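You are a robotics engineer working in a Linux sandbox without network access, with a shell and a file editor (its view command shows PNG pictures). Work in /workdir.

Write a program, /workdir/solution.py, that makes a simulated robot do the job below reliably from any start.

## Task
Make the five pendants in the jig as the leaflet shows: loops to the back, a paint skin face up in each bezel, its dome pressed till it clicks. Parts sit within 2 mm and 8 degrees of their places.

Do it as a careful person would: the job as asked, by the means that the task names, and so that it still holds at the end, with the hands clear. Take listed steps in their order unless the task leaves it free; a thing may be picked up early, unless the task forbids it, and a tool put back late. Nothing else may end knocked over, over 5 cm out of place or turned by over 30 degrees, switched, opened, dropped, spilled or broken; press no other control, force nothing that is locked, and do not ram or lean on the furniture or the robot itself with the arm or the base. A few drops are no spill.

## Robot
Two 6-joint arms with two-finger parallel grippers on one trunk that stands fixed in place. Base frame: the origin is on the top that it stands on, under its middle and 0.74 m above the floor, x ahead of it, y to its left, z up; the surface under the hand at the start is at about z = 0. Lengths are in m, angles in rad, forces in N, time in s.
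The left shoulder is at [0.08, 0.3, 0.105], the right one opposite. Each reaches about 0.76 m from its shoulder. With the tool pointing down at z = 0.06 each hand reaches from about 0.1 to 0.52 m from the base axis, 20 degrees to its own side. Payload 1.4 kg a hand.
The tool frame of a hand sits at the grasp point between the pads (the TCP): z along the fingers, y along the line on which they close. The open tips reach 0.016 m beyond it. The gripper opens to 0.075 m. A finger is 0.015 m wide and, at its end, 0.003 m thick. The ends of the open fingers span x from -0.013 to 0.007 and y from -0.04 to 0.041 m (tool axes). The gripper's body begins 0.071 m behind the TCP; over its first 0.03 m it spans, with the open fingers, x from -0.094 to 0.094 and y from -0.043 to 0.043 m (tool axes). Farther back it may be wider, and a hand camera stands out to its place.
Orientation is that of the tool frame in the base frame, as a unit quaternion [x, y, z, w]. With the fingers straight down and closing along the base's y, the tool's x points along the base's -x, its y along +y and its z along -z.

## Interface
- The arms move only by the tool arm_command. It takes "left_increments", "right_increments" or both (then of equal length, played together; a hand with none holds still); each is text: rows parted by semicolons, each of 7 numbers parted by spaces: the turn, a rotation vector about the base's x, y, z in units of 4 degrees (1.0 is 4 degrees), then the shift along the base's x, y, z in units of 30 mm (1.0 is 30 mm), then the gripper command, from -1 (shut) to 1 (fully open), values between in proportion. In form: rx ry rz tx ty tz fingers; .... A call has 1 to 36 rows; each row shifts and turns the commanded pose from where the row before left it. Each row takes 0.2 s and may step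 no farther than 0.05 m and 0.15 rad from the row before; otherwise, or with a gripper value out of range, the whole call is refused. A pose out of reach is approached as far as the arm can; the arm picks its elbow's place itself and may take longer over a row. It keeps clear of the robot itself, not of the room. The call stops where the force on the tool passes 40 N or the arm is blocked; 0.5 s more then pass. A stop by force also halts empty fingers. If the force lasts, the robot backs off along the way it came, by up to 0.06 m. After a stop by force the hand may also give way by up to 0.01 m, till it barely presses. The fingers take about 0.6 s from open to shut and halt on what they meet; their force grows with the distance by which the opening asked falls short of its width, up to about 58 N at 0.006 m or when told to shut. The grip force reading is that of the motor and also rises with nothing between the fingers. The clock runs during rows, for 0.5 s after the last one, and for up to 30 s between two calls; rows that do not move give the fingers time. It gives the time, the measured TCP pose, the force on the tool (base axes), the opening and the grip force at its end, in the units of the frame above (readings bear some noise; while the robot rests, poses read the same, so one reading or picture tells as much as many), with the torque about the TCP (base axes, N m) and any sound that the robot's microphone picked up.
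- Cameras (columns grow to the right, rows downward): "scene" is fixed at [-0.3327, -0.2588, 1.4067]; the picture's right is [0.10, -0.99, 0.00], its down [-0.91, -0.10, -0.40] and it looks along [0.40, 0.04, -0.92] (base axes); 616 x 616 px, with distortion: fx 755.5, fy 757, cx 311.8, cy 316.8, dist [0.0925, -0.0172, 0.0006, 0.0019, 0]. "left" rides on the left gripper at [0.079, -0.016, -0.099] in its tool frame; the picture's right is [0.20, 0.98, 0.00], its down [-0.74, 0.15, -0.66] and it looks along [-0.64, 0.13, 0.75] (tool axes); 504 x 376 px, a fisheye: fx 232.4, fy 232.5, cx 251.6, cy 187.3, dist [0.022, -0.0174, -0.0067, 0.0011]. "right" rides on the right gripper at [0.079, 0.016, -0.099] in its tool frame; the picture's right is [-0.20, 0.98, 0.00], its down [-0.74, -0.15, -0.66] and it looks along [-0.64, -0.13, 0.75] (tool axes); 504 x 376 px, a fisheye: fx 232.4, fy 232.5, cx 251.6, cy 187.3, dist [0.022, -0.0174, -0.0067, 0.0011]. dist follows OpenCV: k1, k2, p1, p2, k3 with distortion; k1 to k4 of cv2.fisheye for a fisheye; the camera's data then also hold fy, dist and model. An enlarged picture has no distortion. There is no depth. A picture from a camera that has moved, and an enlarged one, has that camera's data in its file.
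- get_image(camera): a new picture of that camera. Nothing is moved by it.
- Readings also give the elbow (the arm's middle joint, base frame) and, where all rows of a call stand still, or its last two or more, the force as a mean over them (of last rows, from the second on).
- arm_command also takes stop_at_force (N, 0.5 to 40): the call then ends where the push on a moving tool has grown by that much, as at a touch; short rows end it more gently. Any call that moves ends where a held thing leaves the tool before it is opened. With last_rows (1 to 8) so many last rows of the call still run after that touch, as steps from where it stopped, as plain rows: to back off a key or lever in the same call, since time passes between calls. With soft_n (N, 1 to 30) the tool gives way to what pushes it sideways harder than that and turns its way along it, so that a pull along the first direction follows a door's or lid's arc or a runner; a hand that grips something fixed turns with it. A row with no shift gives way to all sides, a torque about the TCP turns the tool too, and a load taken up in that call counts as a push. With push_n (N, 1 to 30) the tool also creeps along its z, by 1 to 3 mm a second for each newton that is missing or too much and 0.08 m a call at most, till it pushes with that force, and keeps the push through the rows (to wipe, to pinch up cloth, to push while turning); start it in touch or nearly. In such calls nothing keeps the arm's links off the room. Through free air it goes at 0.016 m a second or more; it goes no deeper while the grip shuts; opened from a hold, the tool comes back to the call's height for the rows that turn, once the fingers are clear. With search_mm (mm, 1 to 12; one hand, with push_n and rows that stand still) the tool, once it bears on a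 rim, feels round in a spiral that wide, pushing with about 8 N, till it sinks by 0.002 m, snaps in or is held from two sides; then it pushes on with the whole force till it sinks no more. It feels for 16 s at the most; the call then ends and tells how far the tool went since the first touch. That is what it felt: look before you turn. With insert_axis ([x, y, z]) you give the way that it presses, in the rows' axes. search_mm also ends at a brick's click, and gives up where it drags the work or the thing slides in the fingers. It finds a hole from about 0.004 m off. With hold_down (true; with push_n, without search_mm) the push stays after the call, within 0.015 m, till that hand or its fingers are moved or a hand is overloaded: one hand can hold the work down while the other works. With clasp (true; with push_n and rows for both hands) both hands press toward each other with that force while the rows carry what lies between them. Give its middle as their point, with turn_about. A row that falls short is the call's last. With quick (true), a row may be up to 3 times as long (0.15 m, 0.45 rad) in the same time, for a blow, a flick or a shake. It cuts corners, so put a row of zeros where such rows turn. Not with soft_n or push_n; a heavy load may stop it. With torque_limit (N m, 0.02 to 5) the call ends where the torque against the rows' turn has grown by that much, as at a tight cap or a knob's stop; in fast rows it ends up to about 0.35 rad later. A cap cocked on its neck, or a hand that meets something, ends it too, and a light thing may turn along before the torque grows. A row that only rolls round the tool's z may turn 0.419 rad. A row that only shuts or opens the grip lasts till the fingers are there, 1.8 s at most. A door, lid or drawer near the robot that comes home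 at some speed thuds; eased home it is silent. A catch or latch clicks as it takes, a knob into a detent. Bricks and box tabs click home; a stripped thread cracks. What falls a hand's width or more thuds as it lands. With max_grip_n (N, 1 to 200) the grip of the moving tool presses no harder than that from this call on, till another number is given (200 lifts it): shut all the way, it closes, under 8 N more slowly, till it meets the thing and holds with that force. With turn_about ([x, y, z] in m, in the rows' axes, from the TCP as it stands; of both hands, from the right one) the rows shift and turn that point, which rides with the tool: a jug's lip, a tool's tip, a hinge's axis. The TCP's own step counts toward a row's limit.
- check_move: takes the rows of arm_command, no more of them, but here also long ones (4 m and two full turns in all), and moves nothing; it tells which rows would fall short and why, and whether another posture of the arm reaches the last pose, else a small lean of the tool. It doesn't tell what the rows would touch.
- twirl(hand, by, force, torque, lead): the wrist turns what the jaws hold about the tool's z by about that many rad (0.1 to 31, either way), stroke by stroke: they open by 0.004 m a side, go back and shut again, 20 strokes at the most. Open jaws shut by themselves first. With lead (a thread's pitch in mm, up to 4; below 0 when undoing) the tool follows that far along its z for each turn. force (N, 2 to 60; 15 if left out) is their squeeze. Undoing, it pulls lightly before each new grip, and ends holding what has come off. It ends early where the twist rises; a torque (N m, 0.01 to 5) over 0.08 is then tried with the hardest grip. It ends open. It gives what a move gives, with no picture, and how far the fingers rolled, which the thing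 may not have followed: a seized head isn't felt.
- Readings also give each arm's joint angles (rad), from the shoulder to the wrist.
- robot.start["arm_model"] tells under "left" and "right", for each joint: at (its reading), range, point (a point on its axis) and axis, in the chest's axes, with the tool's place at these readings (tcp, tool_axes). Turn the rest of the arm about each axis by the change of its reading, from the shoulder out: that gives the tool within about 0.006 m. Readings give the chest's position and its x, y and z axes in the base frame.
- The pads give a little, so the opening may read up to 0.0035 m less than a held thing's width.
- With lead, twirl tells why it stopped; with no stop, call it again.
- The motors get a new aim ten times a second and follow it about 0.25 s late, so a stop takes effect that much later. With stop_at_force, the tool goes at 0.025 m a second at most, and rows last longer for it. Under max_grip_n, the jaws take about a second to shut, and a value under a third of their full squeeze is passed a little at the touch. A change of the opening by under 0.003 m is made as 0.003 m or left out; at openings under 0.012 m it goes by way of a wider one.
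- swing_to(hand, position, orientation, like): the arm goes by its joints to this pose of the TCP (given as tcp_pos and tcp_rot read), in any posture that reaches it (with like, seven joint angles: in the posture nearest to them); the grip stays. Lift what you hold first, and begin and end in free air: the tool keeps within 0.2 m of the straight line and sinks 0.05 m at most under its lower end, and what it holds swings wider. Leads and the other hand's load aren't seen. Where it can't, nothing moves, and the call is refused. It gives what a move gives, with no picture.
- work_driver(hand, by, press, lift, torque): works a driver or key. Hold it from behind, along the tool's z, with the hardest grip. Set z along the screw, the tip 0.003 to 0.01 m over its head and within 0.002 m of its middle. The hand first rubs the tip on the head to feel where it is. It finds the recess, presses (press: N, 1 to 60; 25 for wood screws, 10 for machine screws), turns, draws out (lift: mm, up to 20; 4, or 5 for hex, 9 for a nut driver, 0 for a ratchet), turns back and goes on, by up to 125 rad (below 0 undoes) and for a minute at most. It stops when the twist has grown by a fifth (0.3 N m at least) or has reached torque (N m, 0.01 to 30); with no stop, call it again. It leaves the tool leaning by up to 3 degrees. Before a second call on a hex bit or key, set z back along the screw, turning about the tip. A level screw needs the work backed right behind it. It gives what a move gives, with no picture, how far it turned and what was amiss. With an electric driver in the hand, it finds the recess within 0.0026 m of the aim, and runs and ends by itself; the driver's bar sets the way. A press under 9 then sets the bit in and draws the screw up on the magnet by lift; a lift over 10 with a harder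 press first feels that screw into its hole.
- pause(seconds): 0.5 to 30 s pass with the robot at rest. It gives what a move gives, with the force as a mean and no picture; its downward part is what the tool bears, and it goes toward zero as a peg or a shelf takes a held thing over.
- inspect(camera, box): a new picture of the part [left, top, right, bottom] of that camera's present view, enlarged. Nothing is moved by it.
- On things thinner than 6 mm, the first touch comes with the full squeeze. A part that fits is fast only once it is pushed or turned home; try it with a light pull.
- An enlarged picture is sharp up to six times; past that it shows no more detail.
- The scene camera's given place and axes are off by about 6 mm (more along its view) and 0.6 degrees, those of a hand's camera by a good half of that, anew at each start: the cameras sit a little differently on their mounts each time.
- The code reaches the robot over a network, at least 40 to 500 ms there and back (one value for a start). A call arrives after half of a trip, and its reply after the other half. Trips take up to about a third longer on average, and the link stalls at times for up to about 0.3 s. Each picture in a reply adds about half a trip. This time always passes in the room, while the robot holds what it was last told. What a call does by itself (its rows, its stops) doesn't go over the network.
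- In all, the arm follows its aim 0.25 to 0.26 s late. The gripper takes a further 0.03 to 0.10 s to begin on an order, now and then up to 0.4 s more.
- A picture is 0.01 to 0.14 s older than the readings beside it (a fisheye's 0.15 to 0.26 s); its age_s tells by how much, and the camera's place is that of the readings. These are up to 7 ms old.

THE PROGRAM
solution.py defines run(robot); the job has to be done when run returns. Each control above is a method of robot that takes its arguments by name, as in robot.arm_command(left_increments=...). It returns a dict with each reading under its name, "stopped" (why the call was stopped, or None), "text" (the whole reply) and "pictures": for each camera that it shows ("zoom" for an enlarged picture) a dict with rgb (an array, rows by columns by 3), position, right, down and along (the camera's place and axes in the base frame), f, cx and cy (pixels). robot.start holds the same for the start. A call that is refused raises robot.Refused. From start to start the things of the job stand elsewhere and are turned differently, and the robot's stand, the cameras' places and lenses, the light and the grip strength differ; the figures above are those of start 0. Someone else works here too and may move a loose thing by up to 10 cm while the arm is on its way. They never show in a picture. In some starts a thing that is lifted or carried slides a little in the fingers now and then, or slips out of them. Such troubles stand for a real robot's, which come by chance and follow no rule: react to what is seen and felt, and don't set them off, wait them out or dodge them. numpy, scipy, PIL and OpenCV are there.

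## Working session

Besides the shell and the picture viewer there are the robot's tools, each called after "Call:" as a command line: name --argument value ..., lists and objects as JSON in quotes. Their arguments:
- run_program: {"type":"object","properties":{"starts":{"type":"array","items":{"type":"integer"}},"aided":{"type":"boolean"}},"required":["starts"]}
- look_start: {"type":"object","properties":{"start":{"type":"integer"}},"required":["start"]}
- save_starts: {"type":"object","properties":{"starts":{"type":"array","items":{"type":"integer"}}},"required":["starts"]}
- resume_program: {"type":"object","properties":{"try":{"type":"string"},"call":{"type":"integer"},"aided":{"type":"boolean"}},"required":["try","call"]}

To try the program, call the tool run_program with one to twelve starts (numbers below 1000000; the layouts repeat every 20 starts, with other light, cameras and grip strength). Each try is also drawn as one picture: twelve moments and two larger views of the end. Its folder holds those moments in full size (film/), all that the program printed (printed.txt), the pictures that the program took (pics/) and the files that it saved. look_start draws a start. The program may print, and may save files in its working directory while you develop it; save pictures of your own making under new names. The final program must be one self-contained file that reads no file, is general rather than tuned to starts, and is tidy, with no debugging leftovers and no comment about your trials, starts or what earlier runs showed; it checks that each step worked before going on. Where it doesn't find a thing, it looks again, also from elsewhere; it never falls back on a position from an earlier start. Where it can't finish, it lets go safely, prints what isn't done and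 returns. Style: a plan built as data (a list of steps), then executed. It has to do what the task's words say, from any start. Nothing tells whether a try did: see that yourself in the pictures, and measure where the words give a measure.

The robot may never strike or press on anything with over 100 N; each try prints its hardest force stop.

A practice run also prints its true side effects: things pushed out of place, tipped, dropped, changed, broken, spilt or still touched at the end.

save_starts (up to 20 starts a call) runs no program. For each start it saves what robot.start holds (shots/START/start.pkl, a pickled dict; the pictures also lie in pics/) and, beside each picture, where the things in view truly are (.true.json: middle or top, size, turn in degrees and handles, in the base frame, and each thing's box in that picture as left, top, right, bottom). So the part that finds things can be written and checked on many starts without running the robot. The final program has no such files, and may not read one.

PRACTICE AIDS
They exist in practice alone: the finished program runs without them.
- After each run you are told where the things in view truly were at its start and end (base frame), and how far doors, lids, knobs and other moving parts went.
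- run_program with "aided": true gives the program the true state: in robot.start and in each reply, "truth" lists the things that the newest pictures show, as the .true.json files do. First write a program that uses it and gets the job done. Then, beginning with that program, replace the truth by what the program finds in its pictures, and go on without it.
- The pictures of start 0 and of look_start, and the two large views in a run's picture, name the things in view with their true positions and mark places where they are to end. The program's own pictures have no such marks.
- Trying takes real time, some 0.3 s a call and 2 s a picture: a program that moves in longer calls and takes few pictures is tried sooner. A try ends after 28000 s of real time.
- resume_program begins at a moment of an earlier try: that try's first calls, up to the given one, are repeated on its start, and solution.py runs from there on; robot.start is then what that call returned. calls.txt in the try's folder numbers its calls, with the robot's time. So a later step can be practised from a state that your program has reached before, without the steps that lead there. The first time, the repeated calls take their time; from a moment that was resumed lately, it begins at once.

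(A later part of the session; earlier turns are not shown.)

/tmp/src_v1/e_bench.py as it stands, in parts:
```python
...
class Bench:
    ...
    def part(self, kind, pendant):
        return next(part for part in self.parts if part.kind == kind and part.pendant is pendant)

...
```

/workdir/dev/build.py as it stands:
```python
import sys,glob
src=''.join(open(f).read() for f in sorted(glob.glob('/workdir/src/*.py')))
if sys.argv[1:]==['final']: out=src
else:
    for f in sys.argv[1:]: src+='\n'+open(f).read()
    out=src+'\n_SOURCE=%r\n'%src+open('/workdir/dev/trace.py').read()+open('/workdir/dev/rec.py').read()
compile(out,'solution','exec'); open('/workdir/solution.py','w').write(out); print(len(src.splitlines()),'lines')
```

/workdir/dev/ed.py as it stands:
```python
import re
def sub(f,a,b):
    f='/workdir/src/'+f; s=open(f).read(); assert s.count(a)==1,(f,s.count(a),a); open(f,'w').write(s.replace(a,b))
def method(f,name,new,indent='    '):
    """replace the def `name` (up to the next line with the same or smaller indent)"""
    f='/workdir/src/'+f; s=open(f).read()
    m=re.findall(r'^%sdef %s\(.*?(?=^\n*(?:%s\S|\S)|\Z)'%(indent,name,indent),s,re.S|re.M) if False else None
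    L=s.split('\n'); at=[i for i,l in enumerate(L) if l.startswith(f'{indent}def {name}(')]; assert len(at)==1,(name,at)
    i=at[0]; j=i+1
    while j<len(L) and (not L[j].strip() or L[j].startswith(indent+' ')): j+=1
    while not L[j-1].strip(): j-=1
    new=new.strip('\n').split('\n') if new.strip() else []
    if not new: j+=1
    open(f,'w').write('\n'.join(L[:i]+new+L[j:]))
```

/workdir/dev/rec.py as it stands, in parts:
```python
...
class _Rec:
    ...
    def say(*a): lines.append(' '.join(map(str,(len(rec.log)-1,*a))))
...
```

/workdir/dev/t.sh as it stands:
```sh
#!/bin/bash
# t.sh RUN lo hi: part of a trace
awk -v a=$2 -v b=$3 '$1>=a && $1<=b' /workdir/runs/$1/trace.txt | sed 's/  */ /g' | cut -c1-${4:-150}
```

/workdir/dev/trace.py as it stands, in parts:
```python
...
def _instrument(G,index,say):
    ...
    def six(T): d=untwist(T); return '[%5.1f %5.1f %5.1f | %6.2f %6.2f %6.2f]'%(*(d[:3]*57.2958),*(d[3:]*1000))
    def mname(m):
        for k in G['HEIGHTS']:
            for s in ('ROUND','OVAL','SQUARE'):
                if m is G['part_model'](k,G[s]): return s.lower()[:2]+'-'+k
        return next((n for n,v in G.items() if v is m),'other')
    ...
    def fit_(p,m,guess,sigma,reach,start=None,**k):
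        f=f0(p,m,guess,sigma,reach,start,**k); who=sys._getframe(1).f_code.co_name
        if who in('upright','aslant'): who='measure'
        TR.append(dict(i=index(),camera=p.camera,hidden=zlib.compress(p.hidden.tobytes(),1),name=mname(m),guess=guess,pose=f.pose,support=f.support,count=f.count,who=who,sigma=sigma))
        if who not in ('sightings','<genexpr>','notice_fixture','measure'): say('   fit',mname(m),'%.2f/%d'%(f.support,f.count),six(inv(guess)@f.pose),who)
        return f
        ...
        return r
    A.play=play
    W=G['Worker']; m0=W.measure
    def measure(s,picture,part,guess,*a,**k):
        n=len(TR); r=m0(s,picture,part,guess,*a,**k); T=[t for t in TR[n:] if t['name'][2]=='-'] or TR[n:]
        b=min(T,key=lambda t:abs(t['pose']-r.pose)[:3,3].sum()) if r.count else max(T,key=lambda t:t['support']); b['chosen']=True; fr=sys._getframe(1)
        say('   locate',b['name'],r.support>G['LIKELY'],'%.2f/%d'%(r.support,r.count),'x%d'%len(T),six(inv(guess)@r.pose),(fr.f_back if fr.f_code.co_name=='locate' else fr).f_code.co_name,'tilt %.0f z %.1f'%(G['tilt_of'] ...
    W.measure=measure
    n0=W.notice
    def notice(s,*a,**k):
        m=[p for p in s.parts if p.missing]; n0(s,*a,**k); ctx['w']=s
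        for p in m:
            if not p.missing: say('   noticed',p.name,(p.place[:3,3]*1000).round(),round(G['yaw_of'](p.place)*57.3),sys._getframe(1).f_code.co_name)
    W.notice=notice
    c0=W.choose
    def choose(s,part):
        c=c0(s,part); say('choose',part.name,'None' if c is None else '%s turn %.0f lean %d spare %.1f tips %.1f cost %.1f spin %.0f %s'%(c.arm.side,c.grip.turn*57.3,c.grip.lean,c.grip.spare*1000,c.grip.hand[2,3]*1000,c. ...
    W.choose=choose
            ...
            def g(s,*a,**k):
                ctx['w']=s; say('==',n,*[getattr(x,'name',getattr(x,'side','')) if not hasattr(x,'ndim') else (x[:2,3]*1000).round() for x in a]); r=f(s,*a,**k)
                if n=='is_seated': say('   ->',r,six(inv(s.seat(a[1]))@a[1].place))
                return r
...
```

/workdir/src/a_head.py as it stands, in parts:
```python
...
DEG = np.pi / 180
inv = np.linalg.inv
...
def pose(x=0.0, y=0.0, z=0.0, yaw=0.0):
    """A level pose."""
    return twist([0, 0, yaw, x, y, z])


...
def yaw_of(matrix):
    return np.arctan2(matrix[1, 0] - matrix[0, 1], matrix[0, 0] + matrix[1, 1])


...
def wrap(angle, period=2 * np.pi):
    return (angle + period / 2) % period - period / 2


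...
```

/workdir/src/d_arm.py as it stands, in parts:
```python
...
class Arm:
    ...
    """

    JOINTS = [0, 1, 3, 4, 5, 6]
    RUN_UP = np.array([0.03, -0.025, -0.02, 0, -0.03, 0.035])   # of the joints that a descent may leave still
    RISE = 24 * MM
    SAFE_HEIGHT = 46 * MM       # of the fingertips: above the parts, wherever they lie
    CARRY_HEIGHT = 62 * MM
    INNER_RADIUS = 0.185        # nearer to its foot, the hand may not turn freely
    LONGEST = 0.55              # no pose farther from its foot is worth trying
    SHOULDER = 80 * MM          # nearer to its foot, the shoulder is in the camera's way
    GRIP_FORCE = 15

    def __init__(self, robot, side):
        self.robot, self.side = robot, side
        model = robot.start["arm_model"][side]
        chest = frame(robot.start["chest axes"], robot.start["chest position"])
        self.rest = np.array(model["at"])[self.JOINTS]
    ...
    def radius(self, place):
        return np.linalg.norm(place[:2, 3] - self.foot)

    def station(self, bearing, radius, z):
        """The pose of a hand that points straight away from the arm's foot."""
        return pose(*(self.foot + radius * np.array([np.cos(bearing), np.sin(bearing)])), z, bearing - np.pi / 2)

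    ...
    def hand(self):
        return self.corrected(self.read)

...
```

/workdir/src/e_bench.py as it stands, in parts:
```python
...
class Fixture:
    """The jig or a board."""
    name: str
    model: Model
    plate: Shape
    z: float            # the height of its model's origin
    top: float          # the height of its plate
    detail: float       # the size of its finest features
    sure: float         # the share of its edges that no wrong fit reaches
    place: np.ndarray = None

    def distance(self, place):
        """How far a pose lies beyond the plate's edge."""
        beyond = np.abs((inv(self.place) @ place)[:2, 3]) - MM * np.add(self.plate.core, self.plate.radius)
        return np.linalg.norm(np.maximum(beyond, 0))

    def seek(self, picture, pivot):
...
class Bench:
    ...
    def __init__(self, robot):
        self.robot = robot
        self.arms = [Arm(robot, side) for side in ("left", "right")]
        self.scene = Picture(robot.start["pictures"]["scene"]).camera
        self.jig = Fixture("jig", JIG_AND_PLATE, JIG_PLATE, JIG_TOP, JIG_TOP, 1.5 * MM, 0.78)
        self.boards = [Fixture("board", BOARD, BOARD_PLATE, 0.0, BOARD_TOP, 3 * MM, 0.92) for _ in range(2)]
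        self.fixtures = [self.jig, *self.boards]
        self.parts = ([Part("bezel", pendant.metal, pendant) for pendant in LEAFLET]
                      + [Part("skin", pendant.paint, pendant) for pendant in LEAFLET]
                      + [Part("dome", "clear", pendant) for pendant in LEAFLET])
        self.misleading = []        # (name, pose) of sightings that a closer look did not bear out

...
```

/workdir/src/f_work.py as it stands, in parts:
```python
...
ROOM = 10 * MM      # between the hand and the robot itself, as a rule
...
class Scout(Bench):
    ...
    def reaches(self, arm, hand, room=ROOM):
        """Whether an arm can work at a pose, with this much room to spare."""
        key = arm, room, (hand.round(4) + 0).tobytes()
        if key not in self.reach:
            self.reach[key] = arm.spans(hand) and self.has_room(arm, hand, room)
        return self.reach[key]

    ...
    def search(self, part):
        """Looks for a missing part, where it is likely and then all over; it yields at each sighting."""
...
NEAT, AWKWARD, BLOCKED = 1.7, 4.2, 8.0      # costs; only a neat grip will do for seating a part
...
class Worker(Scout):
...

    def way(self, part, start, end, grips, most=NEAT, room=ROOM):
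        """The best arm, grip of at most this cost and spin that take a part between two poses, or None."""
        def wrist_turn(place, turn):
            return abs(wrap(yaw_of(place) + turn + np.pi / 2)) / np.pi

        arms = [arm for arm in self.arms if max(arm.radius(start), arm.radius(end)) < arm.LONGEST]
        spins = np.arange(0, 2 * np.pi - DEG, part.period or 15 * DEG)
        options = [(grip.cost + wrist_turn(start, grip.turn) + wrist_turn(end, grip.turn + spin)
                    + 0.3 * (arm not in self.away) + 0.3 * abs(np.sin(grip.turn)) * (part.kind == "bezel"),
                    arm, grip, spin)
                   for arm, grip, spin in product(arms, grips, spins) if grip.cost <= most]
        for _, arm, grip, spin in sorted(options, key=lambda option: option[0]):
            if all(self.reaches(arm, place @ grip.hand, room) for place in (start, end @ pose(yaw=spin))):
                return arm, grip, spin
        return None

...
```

```bash
cd /workdir; sed -i 's/BOARD_TOP, 3 \* MM, 0.92)/BOARD_TOP, 3 * MM, 0.97)/; s/# the share of its edges that no wrong fit reaches/# a fit with this much support needs no second thought/' src/e_bench.py; dev/t.sh 023_start16 284 308 | cut -c1-130; cat > dev/st.py <<'E'
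# z errors after a repeated lower, by radius
import re,glob,sys,numpy as np
for pat in sys.argv[1:]:
    rows=[]
    for f in glob.glob(f'/workdir/runs/{pat}*/trace.txt'):
        for l in open(f):
            m=re.search(r'lower (\w) \[(.*?)\] \[(.*?)\]',l)
            if m: g=np.array(m[2].split(),float); r=np.hypot(g[0]-80,g[1]-(300 if m[1]=='l' else -300))
            m=re.search(r'within \[(.*?)\] (\w+)',l)
            if m: rows.append([r,*map(float,m[1].replace('|',' ').split()),m[2]=='True'])
    a=np.array(rows); print(pat)
    for lo,hi in((0,170),(170,250),(250,330),(330,380),(380,600)):
        b=a[(a[:,0]>=lo)&(a[:,0]<hi)]
        if len(b): print('  r',lo,hi,len(b),'rms',np.sqrt((b[:,1:7]**2).mean(0)).round(2),'ok %.2f'%b[:,7].mean())
E
python3 dev/st.py 022 023
```

```text
285 choose blue round skin right turn 0 lean 0 spare 7.0 tips 0.6 cost 0.0 spin 15 seat
285 == approach blue round skin
287 lower r [198.5 136.4 46. ] [ -0.3 -0.7 0.1 | 0.41 -2.05 -4.15] lag [ -6 -8 2 -3 7 -10]
288 fit BOARD 1.00/163 [ 0.2 1.4 -0.0 | -2.77 1.31 2.17] register
289 locate ro-skin True 0.98/107 x1 [ 0.3 0.3 0.0 | -0.33 1.04 -0.54] sight tilt 0 z 14.5
290 == pick blue round skin 
291 lower r [200.3 138.8 21.6] [ 0.3 0.0 -0.2 | 1.23 0.98 0.20] lag [ -6 -4 -4 0 5 -12]
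292 locate ro-skin True 1.00/107 x1 [ -0.0 -0.1 0.0 | -0.48 0.16 0.07] sight tilt 0 z 14.5
292 within [ 0.3 0.1 -0.2 | 1.71 0.82 0.13] True
293 lower r [200.5 139.3 15.1] [ 0.2 0.5 0.1 | 0.72 -0.81 1.46] lag [ -6 4 -15 7 5 -12]
294 locate ro-skin True 1.00/108 x1 [ 0.0 0.1 0.0 | 0.09 -0.29 -0.07] sight tilt 0 z 14.4
294 within [ 0.1 0.4 0.1 | 0.63 -0.52 1.54] False
295 lower r [200.2 139.2 15. ] [ 0.0 0.5 0.2 | -0.71 0.47 5.13] lag [ -6 8 -12 4 7 -9]
296 locate ro-skin True 1.00/107 x1 [ -0.1 -0.1 0.0 | 0.05 -0.14 -0.07] sight tilt 0 z 14.4
296 within [ 0.2 0.6 0.2 | -0.75 0.59 5.21] False
297 lower r [200.1 139.1 15. ] [ 0.1 0.5 -0.0 | -1.22 0.16 5.71] lag [ -5 12 -6 0 8 -10]
298 locate ro-skin True 1.00/107 x1 [ 0.0 0.1 0.0 | -0.10 -0.16 -0.06] sight tilt 0 z 14.3
298 within [ 0.1 0.5 -0.0 | -1.13 0.32 5.77] False
299 lower r [199.9 139.2 14.9] [ 0.1 -0.0 0.1 | -0.40 0.71 2.06] lag [-5 10 0 -5 8 -9]
300 locate ro-skin True 1.00/107 x1 [ 0.0 -0.0 0.0 | 0.02 0.28 -0.20] sight tilt 0 z 14.1
300 within [ 0.0 0.0 0.1 | -0.41 0.43 2.25] False
301 lower r [200.2 139.2 14.7] [ -0.1 -0.1 -0.1 | 0.52 -0.02 -3.24] lag [ -5 10 -6 0 8 -10]
302 locate ro-skin True 1.00/107 x1 [ 0.1 0.1 0.0 | -0.08 -0.22 0.13] sight tilt 0 z 14.3
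302 within [ -0.2 -0.1 -0.1 | 0.60 0.20 -3.37] False
303 lower r [200. 139.3 14.9] [ -0.2 -0.1 0.1 | -0.00 -0.69 0.03] lag [-5 8 -3 -2 9 -9]
304 locate ro-skin True 1.00/107 x1 [ -0.1 0.0 -0.0 | 0.03 0.20 0.17] sight tilt 0 z 14.4
304 within [ -0.1 -0.1 0.1 | -0.03 -0.89 -0.14] True
305 play {'max_grip_n': 15} w 34.8 F [0.1, 0.6, 1.3] z 13.5 
307 locate ro-skin True 1.00/84 x1 [ 0.2 -0.6 0.0 | 0.06 0.04 -0.56] pick tilt 1 z 41.4
307 == put blue round skin
022
  r 0 170 52 rms [0.43 0.35 0.47 0.61 0.69 0.83] ok 0.85
  r 170 250 130 rms [0.99 2.87 0.29 0.79 0.91 1.  ] ok 0.85
  r 250 330 109 rms [0.35 0.29 0.25 0.62 0.6  0.96] ok 0.83
  r 330 380 38 rms [0.33 0.28 0.27 0.57 0.56 1.33] ok 0.79
  r 380 600 128 rms [0.35 0.37 0.35 0.68 0.84 2.81] ok 0.46
023
  r 0 170 68 rms [0.32 0.21 0.34 0.65 0.53 0.58] ok 0.87
  r 170 250 108 rms [0.24 0.27 0.33 0.56 0.66 0.72] ok 0.82
  r 250 330 76 rms [0.26 0.23 0.2  0.66 0.61 1.5 ] ok 0.82
  r 330 380 18 rms [0.33 0.39 0.51 0.74 0.76 0.82] ok 0.89
  r 380 600 60 rms [0.2  0.24 0.19 0.61 0.83 1.87] ok 0.58
```

```bash
cd /workdir/dev; cat > e.py <<'E'
from ed import *
sub('d_arm.py','''    def station(self''','''    def strain(self, hand):
        """How uneasy a pose is: turned far, or at so long a reach that its height is poorly kept."""
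        stretch = np.linalg.norm(hand[:2, 3] + self.WRIST * hand[:2, 2] - self.foot) - self.EASY_REACH
        return abs(wrap(yaw_of(hand) + np.pi / 2)) / np.pi + 60 * max(stretch, 0)

    def station(self''')
sub('d_arm.py','''    LONGEST = 0.55 ''','''    WRIST = 0.2                 # behind the fingertips
    EASY_REACH = 0.39           # of the wrist
    LONGEST = 0.55 ''')
method('f_work.py','way','''
    def way(self, part, start, end, grips, most=NEAT, room=ROOM):
        """The best arm, grip of at most this cost and spin that take a part between two poses, or None."""
        arms = [arm for arm in self.arms if max(arm.radius(start), arm.radius(end)) < arm.LONGEST]
        ends = {spin: end @ pose(yaw=spin) for spin in np.arange(0, 2 * np.pi - DEG, part.period or 15 * DEG)}
        options = []
        for arm, grip in product(arms, [grip for grip in grips if grip.cost <= most]):
            cost = (grip.cost + arm.strain(start @ grip.hand) + 0.3 * (arm not in self.away)
                    + 0.3 * abs(np.sin(grip.turn)) * (part.kind == "bezel"))
            options += [(cost + arm.strain(ends[spin] @ grip.hand), arm, grip, spin) for spin in ends]
        for _, arm, grip, spin in sorted(options, key=lambda option: option[0]):
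            if all(self.reaches(arm, place @ grip.hand, room) for place in (start, ends[spin])):
                return arm, grip, spin
        return None
''')
E
python3 e.py; cd ..; sed -i "s/if who not in ('sightings','<genexpr>','notice_fixture','measure')/if who not in ('sightings','<genexpr>','notice_fixture','measure','seek')/" dev/trace.py; python3 - <<'E'
s=open('/workdir/dev/trace.py').read()
s=s.replace("    n0=W.notice\n","""    F=G['Fixture']; k0=F.seek
    def seek(s,*a):
        n=len(TR); r=k0(s,*a); say('   fit',mname(s.model),'%.2f/%d'%(r.support,r.count),'x%d'%(len(TR)-n),six(inv(s.place)@r.pose) if r.count else '','register'); return r
    F.seek=seek
    n0=W.notice
""")
open('/workdir/dev/trace.py','w').write(s)
E
python3 dev/build.py; rm -rf runs/00* runs/01[0-7]*; du -sh runs
```

```text
1779 lines
4.4G	runs
```

Call:
run_program --starts '[17,4,7,9]'

```text
start 17: the program ran to its end; ended at 1088 s after 816 calls; force stops 0; side effects: none; picture: runs/024_start17/film.png
truly, at the start (base frame, m): round bezel middle [0.26, 0.088, 0.02], turned -81.0 degrees; round paint skin middle [0.231, -0.274, 0.016], turned -101.0 degrees; oval bezel middle [0.259, 0.297, 0.02], turned -95.0 degrees; oval paint skin middle [0.329, 0.228, 0.016], turned -94.0 degrees; round bezel middle [0.335, 0.089, 0.02], turned -85.0 degrees; round paint skin middle [0.329, 0.298, 0.016], turned -89.0 degrees; square bezel middle [0.26, 0.158, 0.02], turned -82.0 degrees; square paint skin middle [0.229, -0.344, 0.016], turned -86.0 degrees; square bezel middle [0.259, 0.227, 0.02], turned -101.0 degrees; square paint skin middle [0.33, 0.158, 0.016], turned -79.0 degrees; oval glass dome middle [0.228, -0.414, 0.021], turned -95.0 degrees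; round glass dome middle [0.152, -0.482, 0.021], turned -91.0 degrees; square glass dome middle [0.157, -0.272, 0.021], turned -87.0 degrees; leaflet middle [0.517, -0.176, 0.133], turned -95.0 degrees; bezel board middle [0.292, 0.193, 0.008], turned -89.0 degrees; dome board middle [0.191, -0.378, 0.008], turned -91.0 degrees
truly, at the end (base frame, m): round bezel middle [0.234, -0.016, 0.021], turned -90.0 degrees; round paint skin middle [0.231, -0.016, 0.019], turned -103.0 degrees; oval bezel middle [0.235, -0.08, 0.021], turned -89.0 degrees; oval paint skin middle [0.231, -0.081, 0.019], turned -91.0 degrees; round bezel middle [0.235, -0.144, 0.021], turned -89.0 degrees; round paint skin middle [0.23, -0.144, 0.019], turned -45.0 degrees; square bezel middle [0.297, -0.046, 0.021], turned -90.0 degrees; square paint skin middle [0.292, -0.046, 0.019], turned -90.0 degrees; square bezel middle [0.297, -0.114, 0.021], turned -91.0 degrees; square paint skin middle [0.292, -0.114, 0.019], turned 179.0 degrees; round glass dome middle [0.23, -0.016, 0.027], turned -30.0 degrees; oval glass dome middle [0.231, -0.08, 0.027], turned -89.0 degrees; round glass dome middle [0.23, -0.144, 0.027], turned -94.0 degrees; square glass dome middle [0.292, -0.046, 0.027], turned -89.0 degrees; square glass dome middle [0.292, -0.114, 0.027], turned -91.0 degrees; bezel board middle [0.292, 0.193, 0.008], turned -89.0 degrees

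start 4: the program ran to its end; ended at 1449 s after 751 calls; force stops 0; side effects: none; picture: runs/024_start4/film.png
truly, at the start (base frame, m): round bezel middle [0.173, -0.118, 0.02], turned -87.0 degrees; round paint skin middle [0.287, -0.5, 0.016], turned -126.0 degrees; oval bezel middle [0.193, 0.09, 0.02], turned -101.0 degrees; oval paint skin middle [0.256, 0.014, 0.016], turned -100.0 degrees; round bezel middle [0.247, -0.126, 0.02], turned -91.0 degrees; round paint skin middle [0.263, 0.084, 0.016], turned -95.0 degrees; square bezel middle [0.18, -0.049, 0.02], turned -88.0 degrees; square paint skin middle [0.257, -0.563, 0.016], turned -111.0 degrees; square bezel middle [0.186, 0.02, 0.02], turned -107.0 degrees; square paint skin middle [0.25, -0.056, 0.016], turned -85.0 degrees; round glass dome middle [0.19, -0.531, 0.021], turned -124.0 degrees; oval glass dome middle [0.227, -0.626, 0.021], turned -120.0 degrees; round glass dome middle [0.13, -0.658, 0.021], turned -116.0 degrees; square glass dome middle [0.22, -0.468, 0.021], turned -112.0 degrees; square glass dome middle [0.16, -0.595, 0.021], turned -108.0 degrees; leaflet middle [0.523, -0.254, 0.133], turned -85.0 degrees
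truly, at the end (base frame, m): round bezel middle [0.236, -0.216, 0.021], turned -89.0 degrees; round paint skin middle [0.232, -0.216, 0.019], turned -124.0 degrees; oval bezel middle [0.235, -0.281, 0.021], turned -90.0 degrees; oval paint skin middle [0.231, -0.281, 0.019], turned -89.0 degrees; round bezel middle [0.234, -0.344, 0.021], turned -90.0 degrees; round paint skin middle [0.23, -0.344, 0.019], turned -139.0 degrees; square bezel middle [0.297, -0.246, 0.021], turned -90.0 degrees; square paint skin middle [0.292, -0.246, 0.019], turned -91.0 degrees; square bezel middle [0.297, -0.314, 0.021], turned -90.0 degrees; square paint skin middle [0.292, -0.314, 0.019], turned -91.0 degrees; round glass dome middle [0.232, -0.216, 0.027], turned -125.0 degrees; oval glass dome middle [0.289, -0.426, 0.015], turned 14.0 degrees; round glass dome middle [0.23, -0.344, 0.027], turned -116.0 degrees; square glass dome middle [0.292, -0.246, 0.027], turned -91.0 degrees; square glass dome middle [0.293, -0.314, 0.027], turned -92.0 degrees; leaflet middle [0.523, -0.254, 0.133], turned -85.0 degrees
To seat the clear oval dome: the right arm was halted: stopped in row 9 (right hand): the held thing
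To seat the clear oval dome: no grip suits the clear oval dome.
To seat the clear oval dome: the clear oval dome is not where it was.
To seat the clear oval dome: no grip suits the clear oval dome.
To seat the clear oval dome: no grip suits the clear oval dome.
To seat the clear oval dome: the right hand does not settle where it should.
To seat the clear oval dome: the clear oval dome is not where it was.
To seat the clear oval dome: no grip suits the clear oval dome.
Not done: seat the clear oval dome.
Not done: press the clear oval dome.
Not done: check the copper oval bezel.

start 7: the program ran to its end; ended at 911 s after 473 calls; force stops 0; side effects: none; picture: runs/024_start7/film.png
truly, at the start (base frame, m): round bezel middle [0.193, -0.091, 0.02], turned -68.0 degrees; round paint skin middle [0.277, -0.469, 0.016], turned -116.0 degrees; oval bezel middle [0.143, 0.112, 0.02], turned -82.0 degrees; oval paint skin middle [0.227, 0.061, 0.016], turned -81.0 degrees; round bezel middle [0.265, -0.073, 0.02], turned -72.0 degrees; round paint skin middle [0.21, 0.129, 0.016], turned -76.0 degrees; square bezel middle [0.176, -0.023, 0.02], turned -69.0 degrees; square paint skin middle [0.258, -0.536, 0.016], turned -101.0 degrees; square bezel middle [0.16, 0.044, 0.02], turned -88.0 degrees; square paint skin middle [0.244, -0.006, 0.016], turned -66.0 degrees; round glass dome middle [0.187, -0.516, 0.021], turned -114.0 degrees; oval glass dome middle [0.239, -0.604, 0.021], turned -110.0 degrees; round glass dome middle [0.149, -0.651, 0.021], turned -106.0 degrees; square glass dome middle [0.206, -0.449, 0.021], turned -102.0 degrees; square glass dome middle [0.168, -0.583, 0.021], turned -98.0 degrees; leaflet middle [0.492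, -0.397, 0.133], turned -94.0 degrees
truly, at the end (base frame, m): round bezel middle [0.235, -0.216, 0.021], turned -89.0 degrees; round paint skin middle [0.231, -0.216, 0.019], turned -115.0 degrees; oval bezel middle [0.235, -0.28, 0.021], turned -90.0 degrees; oval paint skin middle [0.231, -0.28, 0.019], turned -91.0 degrees; round bezel middle [0.235, -0.344, 0.021], turned -90.0 degrees; round paint skin middle [0.231, -0.344, 0.019], turned -105.0 degrees; square bezel middle [0.297, -0.246, 0.021], turned -90.0 degrees; square paint skin middle [0.292, -0.246, 0.019], turned -90.0 degrees; square bezel middle [0.297, -0.314, 0.021], turned -91.0 degrees; square paint skin middle [0.292, -0.314, 0.019], turned -91.0 degrees; round glass dome middle [0.231, -0.344, 0.027], turned -111.0 degrees; oval glass dome middle [0.231, -0.28, 0.027], turned -90.0 degrees; round glass dome middle [0.231, -0.216, 0.027], turned -105.0 degrees; square glass dome middle [0.293, -0.314, 0.027], turned -90.0 degrees; square glass dome middle [0.293, -0.246, 0.027], turned -90.0 degrees; leaflet middle [0.492, -0.397, 0.133], turned -94.0 degrees

start 9: the program ran to its end; ended at 1037 s after 567 calls; force stops 0; side effects: none; picture: runs/024_start9/film.png
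truly, at the start (base frame, m): round bezel middle [0.234, -0.094, 0.02], turned -63.0 degrees; round paint skin middle [0.225, -0.457, 0.016], turned -104.0 degrees; oval bezel middle [0.167, 0.104, 0.02], turned -77.0 degrees; oval paint skin middle [0.255, 0.061, 0.016], turned -76.0 degrees; round bezel middle [0.304, -0.07, 0.02], turned -67.0 degrees; round paint skin middle [0.233, 0.127, 0.016], turned -71.0 degrees; square bezel middle [0.211, -0.028, 0.02], turned -64.0 degrees; square paint skin middle [0.22, -0.527, 0.016], turned -89.0 degrees; square bezel middle [0.189, 0.037, 0.02], turned -83.0 degrees; square paint skin middle [0.278, -0.006, 0.016], turned -61.0 degrees; round glass dome middle [0.146, -0.521, 0.021], turned -102.0 degrees; oval glass dome middle [0.214, -0.596, 0.021], turned -98.0 degrees; round glass dome middle [0.135, -0.661, 0.021], turned -94.0 degrees; square glass dome middle [0.151, -0.451, 0.021], turned -90.0 degrees; square glass dome middle [0.141, -0.591, 0.021], turned -86.0 degrees; leaflet middle [0.5, -0.312, 0.133], turned -96.0 degrees
truly, at the end (base frame, m): round bezel middle [0.235, -0.216, 0.021], turned -90.0 degrees; round paint skin middle [0.231, -0.217, 0.019], turned -106.0 degrees; oval bezel middle [0.235, -0.28, 0.021], turned -90.0 degrees; oval paint skin middle [0.23, -0.28, 0.019], turned -90.0 degrees; round bezel middle [0.234, -0.344, 0.021], turned -89.0 degrees; round paint skin middle [0.23, -0.344, 0.019], turned -25.0 degrees; square bezel middle [0.297, -0.246, 0.021], turned -90.0 degrees; square paint skin middle [0.293, -0.246, 0.019], turned -90.0 degrees; square bezel middle [0.297, -0.314, 0.021], turned -90.0 degrees; square paint skin middle [0.292, -0.314, 0.019],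 turned -90.0 degrees; round glass dome middle [0.231, -0.216, 0.027], turned -102.0 degrees; oval glass dome middle [0.231, -0.28, 0.027], turned -89.0 degrees; round glass dome middle [0.23, -0.344, 0.027], turned -95.0 degrees; square glass dome middle [0.292, -0.246, 0.027], turned -91.0 degrees; square glass dome middle [0.292, -0.314, 0.027], turned -90.0 degrees; leaflet middle [0.5, -0.312, 0.133], turned -96.0 degrees
To seat the gold square bezel: the right arm was halted: stopped in row 12 (right hand): the held th
To seat the gold square bezel: the right hand does not settle where it should.
To seat the gold square bezel: the right hand does not settle where it should.
```

```bash
cd /workdir; python3 dev/digest.py 024 -q | cut -c1-150 | head -100
```

```text
##### 024_start17 lowers 139 relays 5
   362 choose clear square dome right turn 0 lean 24 spare 7.0 tips 4.0 cost 2.4 spin 180 POST
   423 choose clear square dome right turn 315 lean 16 spare 7.0 tips 4.0 cost 4.0 spin 0 POST
   636 choose clear round dome right turn 45 lean 24 spare 7.0 tips 4.0 cost 2.4 spin 270 POST
##### 024_start4 lowers 176 relays 30
   374 PRINT To seat the clear oval dome: the right arm was halted: stopped in row 9 (right hand): the held thing left the tool; the 
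   375 == look_over [ 236. -432.]
   378 locate ov-dome False 0.15/96 x41 [ 1.2 -0.1 1.5 | -2.64 0.11 -0.54] notice_stray tilt 1 z 3.5
   378 == look_over [ 236. -382.]
   381 locate ov-dome False 0.09/77 x41 [ 0.0 -1.7 12.0 | -0.14 0.25 -5.40] notice_stray tilt 2 z -1.4
   381 == look_over [ 236. -482.]
   384 locate ov-dome False 0.50/96 x41 [ -7.2 1.9 -0.9 | 68.58 58.63 -8.16] notice_stray tilt 7 z 1.8
   384 == look_from_scene [ 300. -409.]
   387 noticed clear oval dome [ 282. -316. 16.] -1 notice_parts
   388 choose clear oval dome right turn 270 lean -18 spare 7.0 tips 5.5 cost 30.0 spin 180 POST
   391 locate ov-dome True 0.72/46 x54 [ 9.8 29.5 19.4 | -3.46 0.68 -5.85] sight tilt 31 z 10.2
   392 choose clear oval dome right turn 270 lean -18 spare 7.0 tips 5.5 cost 43.4 spin 180 POST
   395 locate ov-dome False 0.51/67 x54 [ -0.8 0.7 -12.6 | 9.57 3.69 6.71] sight tilt 31 z 12.5
   395 == look_from_scene [ 130. -409.]
   398 == look_from_scene [ 300. -569.]
   400 == look_from_scene [ 130. -569.]
   402 == look_from_scene [ 300. -249.]
   404 noticed clear oval dome [ 284. -319. 16.] -6 notice_parts
   405 choose clear oval dome right turn 285 lean 0 spare 7.0 tips 5.5 cost 18.7 spin 0 POST
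   408 locate ov-dome False 0.45/62 x54 [ -0.4 1.1 19.8 | 6.56 7.94 1.46] sight tilt 1 z 17.5
   408 == look_from_scene [ 130. -249.]
   411 == look_from_scene [ 300. -729.]
   413 == look_from_scene [ 130. -729.]
   415 == look_from_scene [300. -89.]
   417 noticed clear oval dome [ 203. -194. 16.] -55 notice_parts
   423 locate ov-dome False 0.44/87 x54 [ -0.3 1.0 12.0 | 26.13 0.67 -1.60] sight tilt 1 z 14.4
   423 == look_from_scene [130. -89.]
   426 == look_from_scene [300. 71.]
   428 == look_from_scene [130. 71.]
   430 == look_over [ 300. -409.]
   433 locate ov-dome False 0.28/96 x41 [ -0.3 -0.3 15.4 | 14.73 50.06 4.60] notice_stray tilt 0 z 8.6
   433 == look_over [ 130. -409.]
   435 locate ov-dome False 0.18/96 x41 [ 0.1 -0.2 -26.4 | 68.77 -34.40 0.05] notice_stray tilt 0 z 4.1
   435 == look_over [ 300. -569.]
   438 locate ov-dome False 0.47/96 x41 [ 2.0 -1.5 69.5 | -5.37 70.21 1.42] notice_stray tilt 2 z 5.4
   438 == look_over [ 130. -569.]
   441 locate ov-dome False 0.52/64 x41 [ 6.6 -4.3 -25.8 | -24.73 -83.46 -6.67] notice_stray tilt 8 z 3.3
   441 == look_over [ 300. -249.]
   444 noticed clear oval dome [ 232. -286. 18.] -91 notice_stray
   446 choose clear oval dome right turn 0 lean -6 spare 7.0 tips 5.5 cost 13.0 spin 0 POST
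   450 locate ov-dome False 0.00/0 x54 [ 0.0 0.0 -0.0 | 0.00 0.00 -0.00] sight tilt 4 z 18.3
   450 == look_over [ 130. -249.]
   452 noticed clear oval dome [ 230. -218. 16.] -157 notice_parts
   454 choose clear oval dome right turn 105 lean 0 spare 7.0 tips 5.5 cost 18.7 spin 180 POST
   458 locate ov-dome True 0.71/31 x54 [ -2.0 15.4 9.9 | 0.80 0.78 -2.95] sight tilt 16 z 13.1
   460 choose clear oval dome right turn 90 lean 16 spare 7.0 tips 5.5 cost 24.8 spin 0 POST
   463 locate ov-dome True 0.76/49 x54 [ -6.7 -14.6 -22.5 | 1.20 -4.27 10.54] sight tilt 10 z 22.9
   465 choose clear oval dome right turn 180 lean 8 spare 7.0 tips 5.5 cost 20.8 spin 180 POST
   469 locate ov-dome True 0.82/34 x37 [ 30.8 19.1 37.4 | -2.53 6.04 -1.52] sight tilt 29 z 20.3
   469 PRINT To seat the clear oval dome: no grip suits the clear oval dome.
   472 choose clear oval dome right turn 300 lean 16 spare 3.5 tips 5.5 cost 18.9 spin 0 POST
   476 locate ov-dome True 0.86/36 x18 [-31.6 -6.2 -39.0 | -4.36 -2.33 6.93] sight tilt 18 z 26.3
   478 choose clear oval dome right turn 150 lean 16 spare 7.0 tips 5.5 cost 15.4 spin 180 POST
   482 locate ov-dome True 0.79/34 x54 [ 0.6 -8.1 30.0 | 0.94 3.76 -9.12] sight tilt 13 z 16.5
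   484 choose clear oval dome right turn 120 lean 8 spare 7.0 tips 5.5 cost 22.2 spin 180 POST
   489 choose clear oval dome right turn 90 lean 8 spare 7.0 tips 5.5 cost 19.3 spin 0 POST
   496 locate ov-dome False 0.50/34 x15 [ 0.2 0.2 3.8 | 0.78 0.36 3.90] sight tilt 13 z 21.9
   496 PRINT To seat the clear oval dome: the clear oval dome is not where it was.
   537 choose clear oval dome right turn 90 lean 0 spare 7.0 tips 5.5 cost 21.2 spin 0 POST
   541 locate ov-dome True 0.72/40 x54 [-11.5 -4.7 15.8 | 8.88 -1.80 9.57] sight tilt 21 z 26.7
   547 locate ov-dome True 0.68/50 x54 [ 35.4 -6.7 36.6 | -8.65 5.21 -16.24] sight tilt 19 z 10.9
   549 choose clear oval dome right turn 90 lean 0 spare 7.0 tips 5.5 cost 31.5 spin 0 POST
   553 locate ov-dome True 0.74/42 x54 [-40.5 -0.3 27.6 | 7.71 6.08 10.69] sight tilt 22 z 22.9
   555 choose clear oval dome right turn 30 lean -18 spare 7.0 tips 5.5 cost 15.9 spin 0 POST
   559 locate ov-dome True 0.70/40 x54 [ 7.8 14.0 26.8 | 0.88 -6.16 4.95] sight tilt 23 z 29.8
   559 PRINT To seat the clear oval dome: no grip suits the clear oval dome.
   562 choose clear oval dome right turn 345 lean 0 spare 7.0 tips 4.0 cost 2.1 spin 0 POST
   565 locate ov-dome True 0.65/43 x2 [ 0.3 -0.0 -10.5 | -1.24 5.36 1.75] sight tilt 23 z 31.0
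   571 locate ov-dome True 0.73/49 x54 [ 31.3 -23.2 23.8 | 3.20 4.31 -8.24] sight tilt 23 z 21.5
   574 choose clear oval dome right turn 270 lean 0 spare 7.0 tips 5.5 cost 17.1 spin 180 POST
   578 locate ov-dome True 0.83/36 x32 [ 14.2 2.9 30.0 | 6.50 -2.12 -16.32] sight tilt 35 z 6.3
   582 choose clear oval dome right turn 315 lean 16 spare 7.0 tips 5.5 cost 58.6 spin 0 POST
   586 locate ov-dome True 0.67/36 x54 [-36.6 5.6 33.1 | -1.16 10.52 -8.94] sight tilt 22 z 3.9
   586 PRINT To seat the clear oval dome: no grip suits the clear oval dome.
   588 choose clear oval dome right turn 300 lean 24 spare 7.0 tips 5.5 cost 41.0 spin 0 POST
   591 locate ov-dome True 0.79/33 x54 [ 37.5 11.8 -10.1 | -11.91 -12.06 15.78] sight tilt 23 z 18.6
   593 choose clear oval dome right turn 255 lean -18 spare 7.0 tips 5.5 cost 19.0 spin 180 POST
   597 locate ov-dome True 0.81/31 x54 [ -0.1 -10.1 21.9 | 9.83 -3.28 -9.24] sight tilt 28 z 9.3
   600 choose clear oval dome right turn 225 lean 0 spare 3.5 tips 5.5 cost 37.6 spin 180 POST
   606 choose clear oval dome right turn 210 lean -6 spare 3.5 tips 5.5 cost 44.4 spin 180 POST
   612 locate ov-dome True 0.54/39 x15 [ -0.7 -0.4 -3.0 | -0.94 1.66 2.25] sight tilt 29 z 12.2
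   614 locate ov-dome True 0.65/31 x2 [ -0.7 -0.2 -2.2 | -1.99 1.20 3.50] sight tilt 29 z 14.9
   616 locate ov-dome True 0.85/41 x15 [ 10.2 -26.7 -14.0 | 1.08 5.95 6.15] sight tilt 55 z 22.7
   618 locate ov-dome True 0.89/53 x11 [ 1.2 23.9 20.0 | -3.37 -3.15 -7.40] sight tilt 38 z 14.7
   621 within [ -0.4 -0.6 -2.1 | -1.65 -4.25 4.66] False (5 misses) pick clear oval dome 
   635 within [ -2.9 -0.4 -1.4 | -4.86 -8.71 6.66] False (5 misses) pick clear oval dome 
   643 PRINT To seat the clear oval dome: the right hand does not settle where it should.
   651 choose clear oval dome right turn 0 lean 16 spare 7.0 tips 5.5 cost 28.8 spin 0 POST
   655 locate ov-dome True 0.83/60 x45 [-47.5 26.4 7.4 | 4.98 0.68 -15.63] sight tilt 16 z 7.6
   657 choose clear oval dome right turn 315 lean 8 spare 7.0 tips 5.5 cost 29.6 spin 0 POST
   661 locate ov-dome True 0.86/35 x46 [-25.6 -0.1 -29.6 | -13.10 -16.30 19.29] sight tilt 41 z 31.2
   663 choose clear oval dome right turn 345 lean -6 spare 7.0 tips 5.2 cost 2.7 spin 0 POST
   666 locate ov-dome True 0.84/37 x19 [ -9.1 2.1 0.2 | -1.31 -2.89 3.36] sight tilt 49 z 35.2
   669 locate ov-dome True 0.65/49 x2 [ 1.0 0.3 -2.0 | 0.69 0.23 3.37] sight tilt 48 z 37.4
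   675 locate ov-dome True 0.82/33 x15 [-10.0 -10.6 -3.9 | -4.12 -4.93 7.38] sight tilt 65 z 44.1
```

View /workdir/runs/024_start4/film.png

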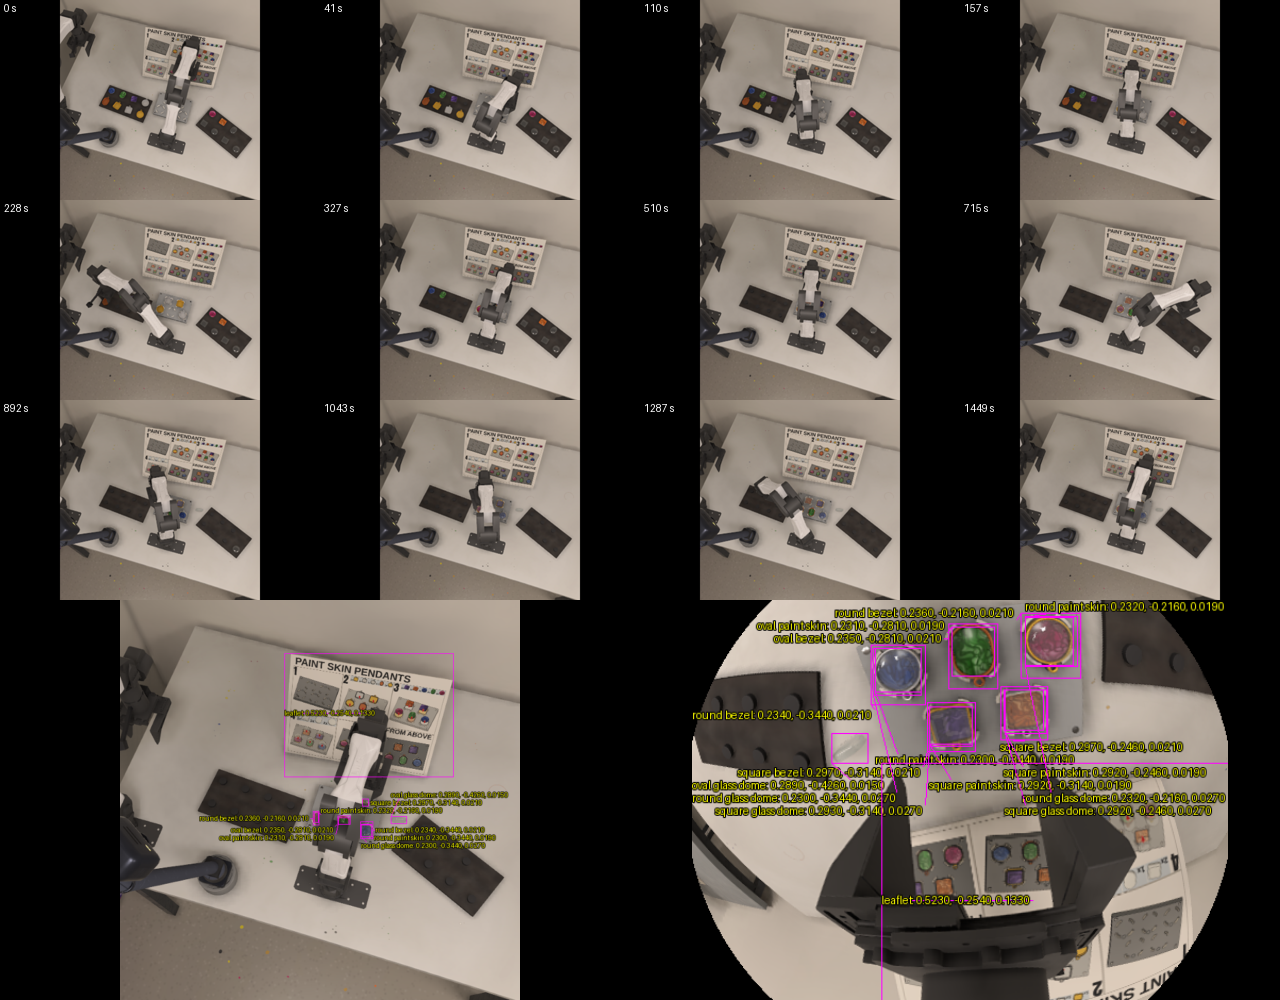

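```bash
cd /workdir; dev/t.sh 024_start4 366 378 | cut -c1-250; cd dev;  OMP_NUM_THREADS=1 python3 v.py 024_start4 378,381,384,387,433,458 3 0.85 raw
```

```text
366 locate ov-dome True 0.89/96 x2 [ 0.5 -1.8 0.5 | 0.09 -1.61 -1.35] sight tilt 2 z 13.6
366 == pick clear oval dome 
367 lower r [ 221.6 -627.1 30.2] [ 0.2 0.3 -0.2 | -0.06 0.53 0.28] lag [-5 10 -5 12 10 -6]
368 locate ov-dome True 0.98/96 x1 [ 0.4 -0.5 -0.1 | 0.34 0.35 0.66] sight tilt 2 z 14.3
368 within [ -0.2 0.8 -0.2 | -0.37 0.20 -0.38] True
369 lower r [ 221.8 -627.5 18.3] [ -0.0 -0.1 -0.1 | 0.10 0.17 0.75] lag [-5 11 -4 11 9 -7]
370 locate ov-dome True 0.90/96 x1 [ 0.1 0.6 -0.0 | 0.13 0.23 0.19] sight tilt 2 z 14.5
370 within [ -0.1 -0.7 -0.1 | -0.08 -0.05 0.56] True
371 play {'max_grip_n': 15} w 29.5 F [-0.9, 1.0, 0.6] z 17.4 
373 locate ov-dome True 0.99/67 x1 [ 0.5 0.7 -0.3 | -0.20 0.06 -0.03] pick tilt 1 z 33.5
373 == put clear oval dome
374 play {} w 18.0 F [2.3, -0.3, 0.4] z 62.6 stopped in row 9 (right hand): the held thing left the tool; the comma 
374 PRINT To seat the clear oval dome: the right arm was halted: stopped in row 9 (right hand): the held thing left the tool; the commanded pose is no
375 == look_over [ 236. -432.]
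377 fit BOARD 0.99/199 x1 [ -0.5 0.8 -0.1 | -1.38 0.55 -5.45] register
378 locate ov-dome False 0.15/96 x41 [ 1.2 -0.1 1.5 | -2.64 0.11 -0.54] notice_stray tilt 1 z 3.5
378 == look_over [ 236. -382.]
```

View /workdir/dev/a.png

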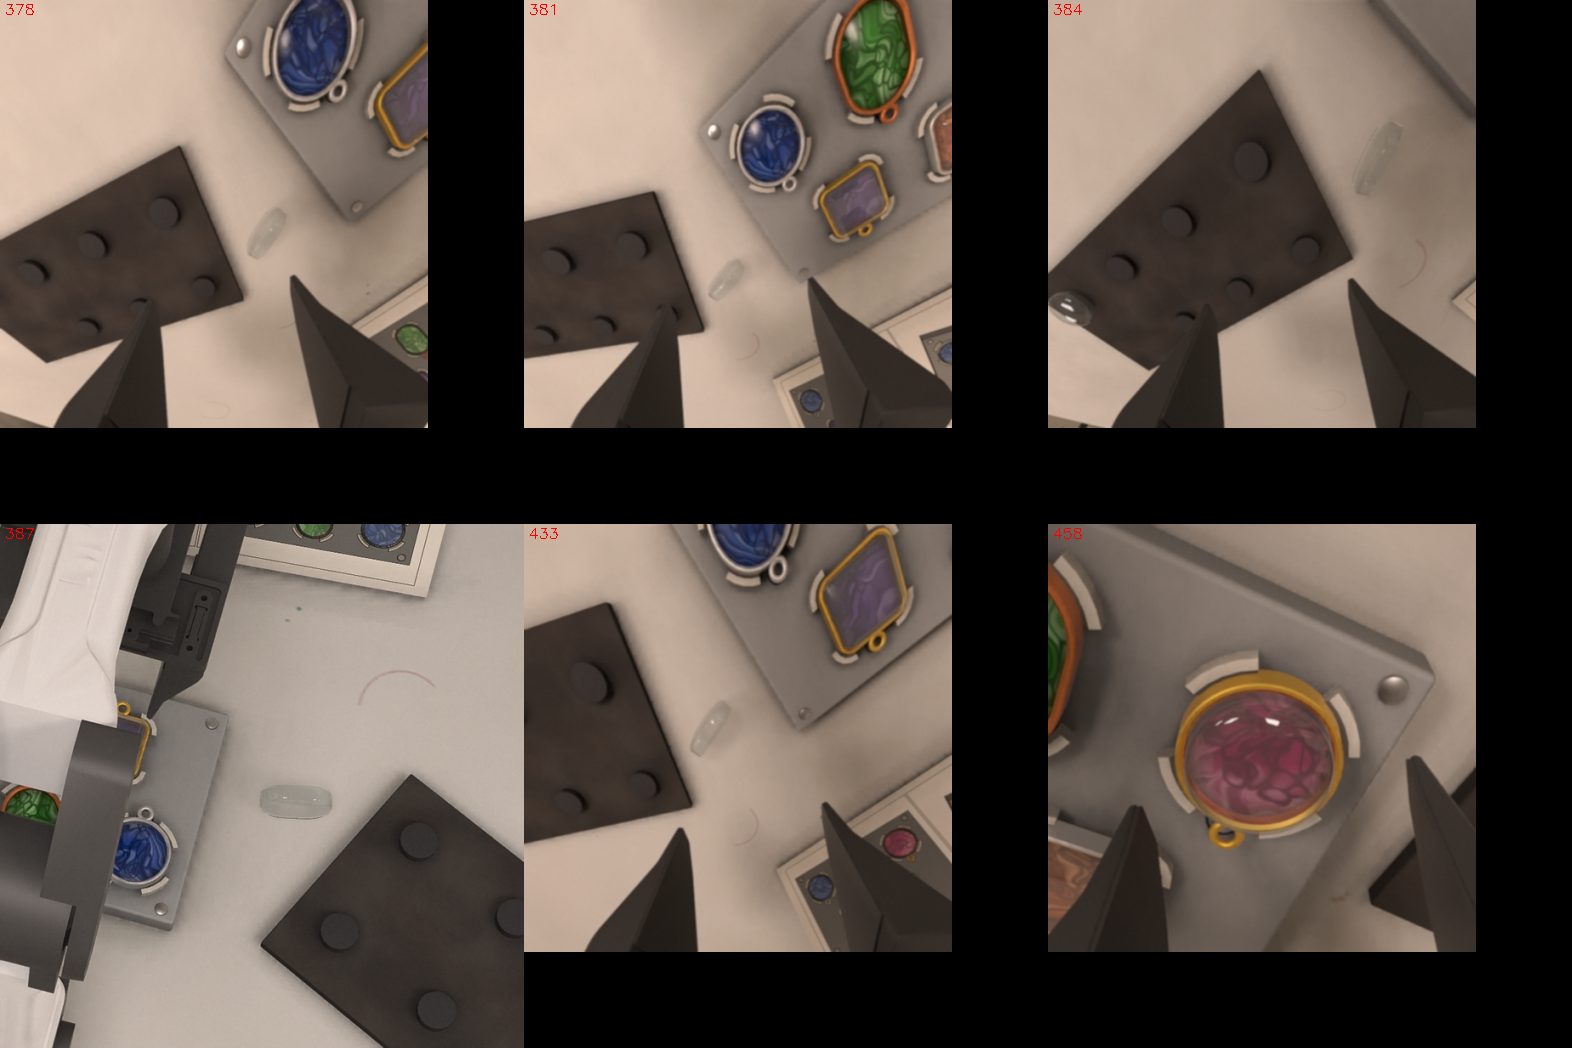

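```bash
cd /workdir; python3 dev/digest.py 024_start9 024_start7 | cut -c1-150 | head -50; grep -h -B2 -A8 "PRINT.*held thing" runs/0*/trace.txt | grep -E "play|noticed|look_over|PRINT" | cut -c1-140
```

```text
##### 024_start9 lowers 166 relays 2
   106 PRINT To seat the gold square bezel: the right arm was halted: stopped in row 12 (right hand): the held thing left the tool; t
   107 == look_over [ 266. -235.]
   110 noticed gold square bezel [ 239. -154. 0.] -80 notice_parts
   110 choose gold square bezel right turn 0 lean 0 spare 3.5 tips 5.0 cost 2.0 spin 0 POST
   129 within [ -0.0 0.2 -0.0 | -0.93 0.30 3.11] False (5 misses) pick gold square bezel 
   137 PRINT To seat the gold square bezel: the right hand does not settle where it should.
   157 within [ 0.1 0.2 0.2 | -1.18 -0.06 2.82] False (5 misses) pick gold square bezel 
   165 PRINT To seat the gold square bezel: the right hand does not settle where it should.
   199 choose gold square bezel right turn 45 lean -18 spare 7.0 tips 5.0 cost 4.2 spin 0 POST
   219 within [ -0.1 0.1 0.0 | 0.14 0.10 2.58] False (5 misses) pick gold square bezel 
   361 within [ -0.0 -0.2 -0.1 | 1.06 0.05 -1.22] False (5 misses) pick blue round skin 
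##### 024_start7 lowers 118 relays 0
   285 fit ro-bezel 0.59/91 [ 0.0 -0.0 -0.0 | -0.02 0.04 -0.00] look_at_nest
374 play {} w 18.0 F [2.3, -0.3, 0.4] z 62.6 stopped in row 9 (right hand): the held thing left the tool; the comma 
374 PRINT To seat the clear oval dome: the right arm was halted: stopped in row 9 (right hand): the held thing left the tool; the commanded 
375 == look_over [ 236. -432.]
378 == look_over [ 236. -382.]
381 == look_over [ 236. -482.]
106 play {} w 2.5 F [0.5, 0.0, -0.4] z 62.6 stopped in row 12 (right hand): the held thing left the tool; the comm 
106 PRINT To seat the gold square bezel: the right arm was halted: stopped in row 12 (right hand): the held thing left the tool; the command
107 == look_over [ 266. -235.]
110    noticed gold square bezel [ 239. -154.    0.] -80 notice_parts
```

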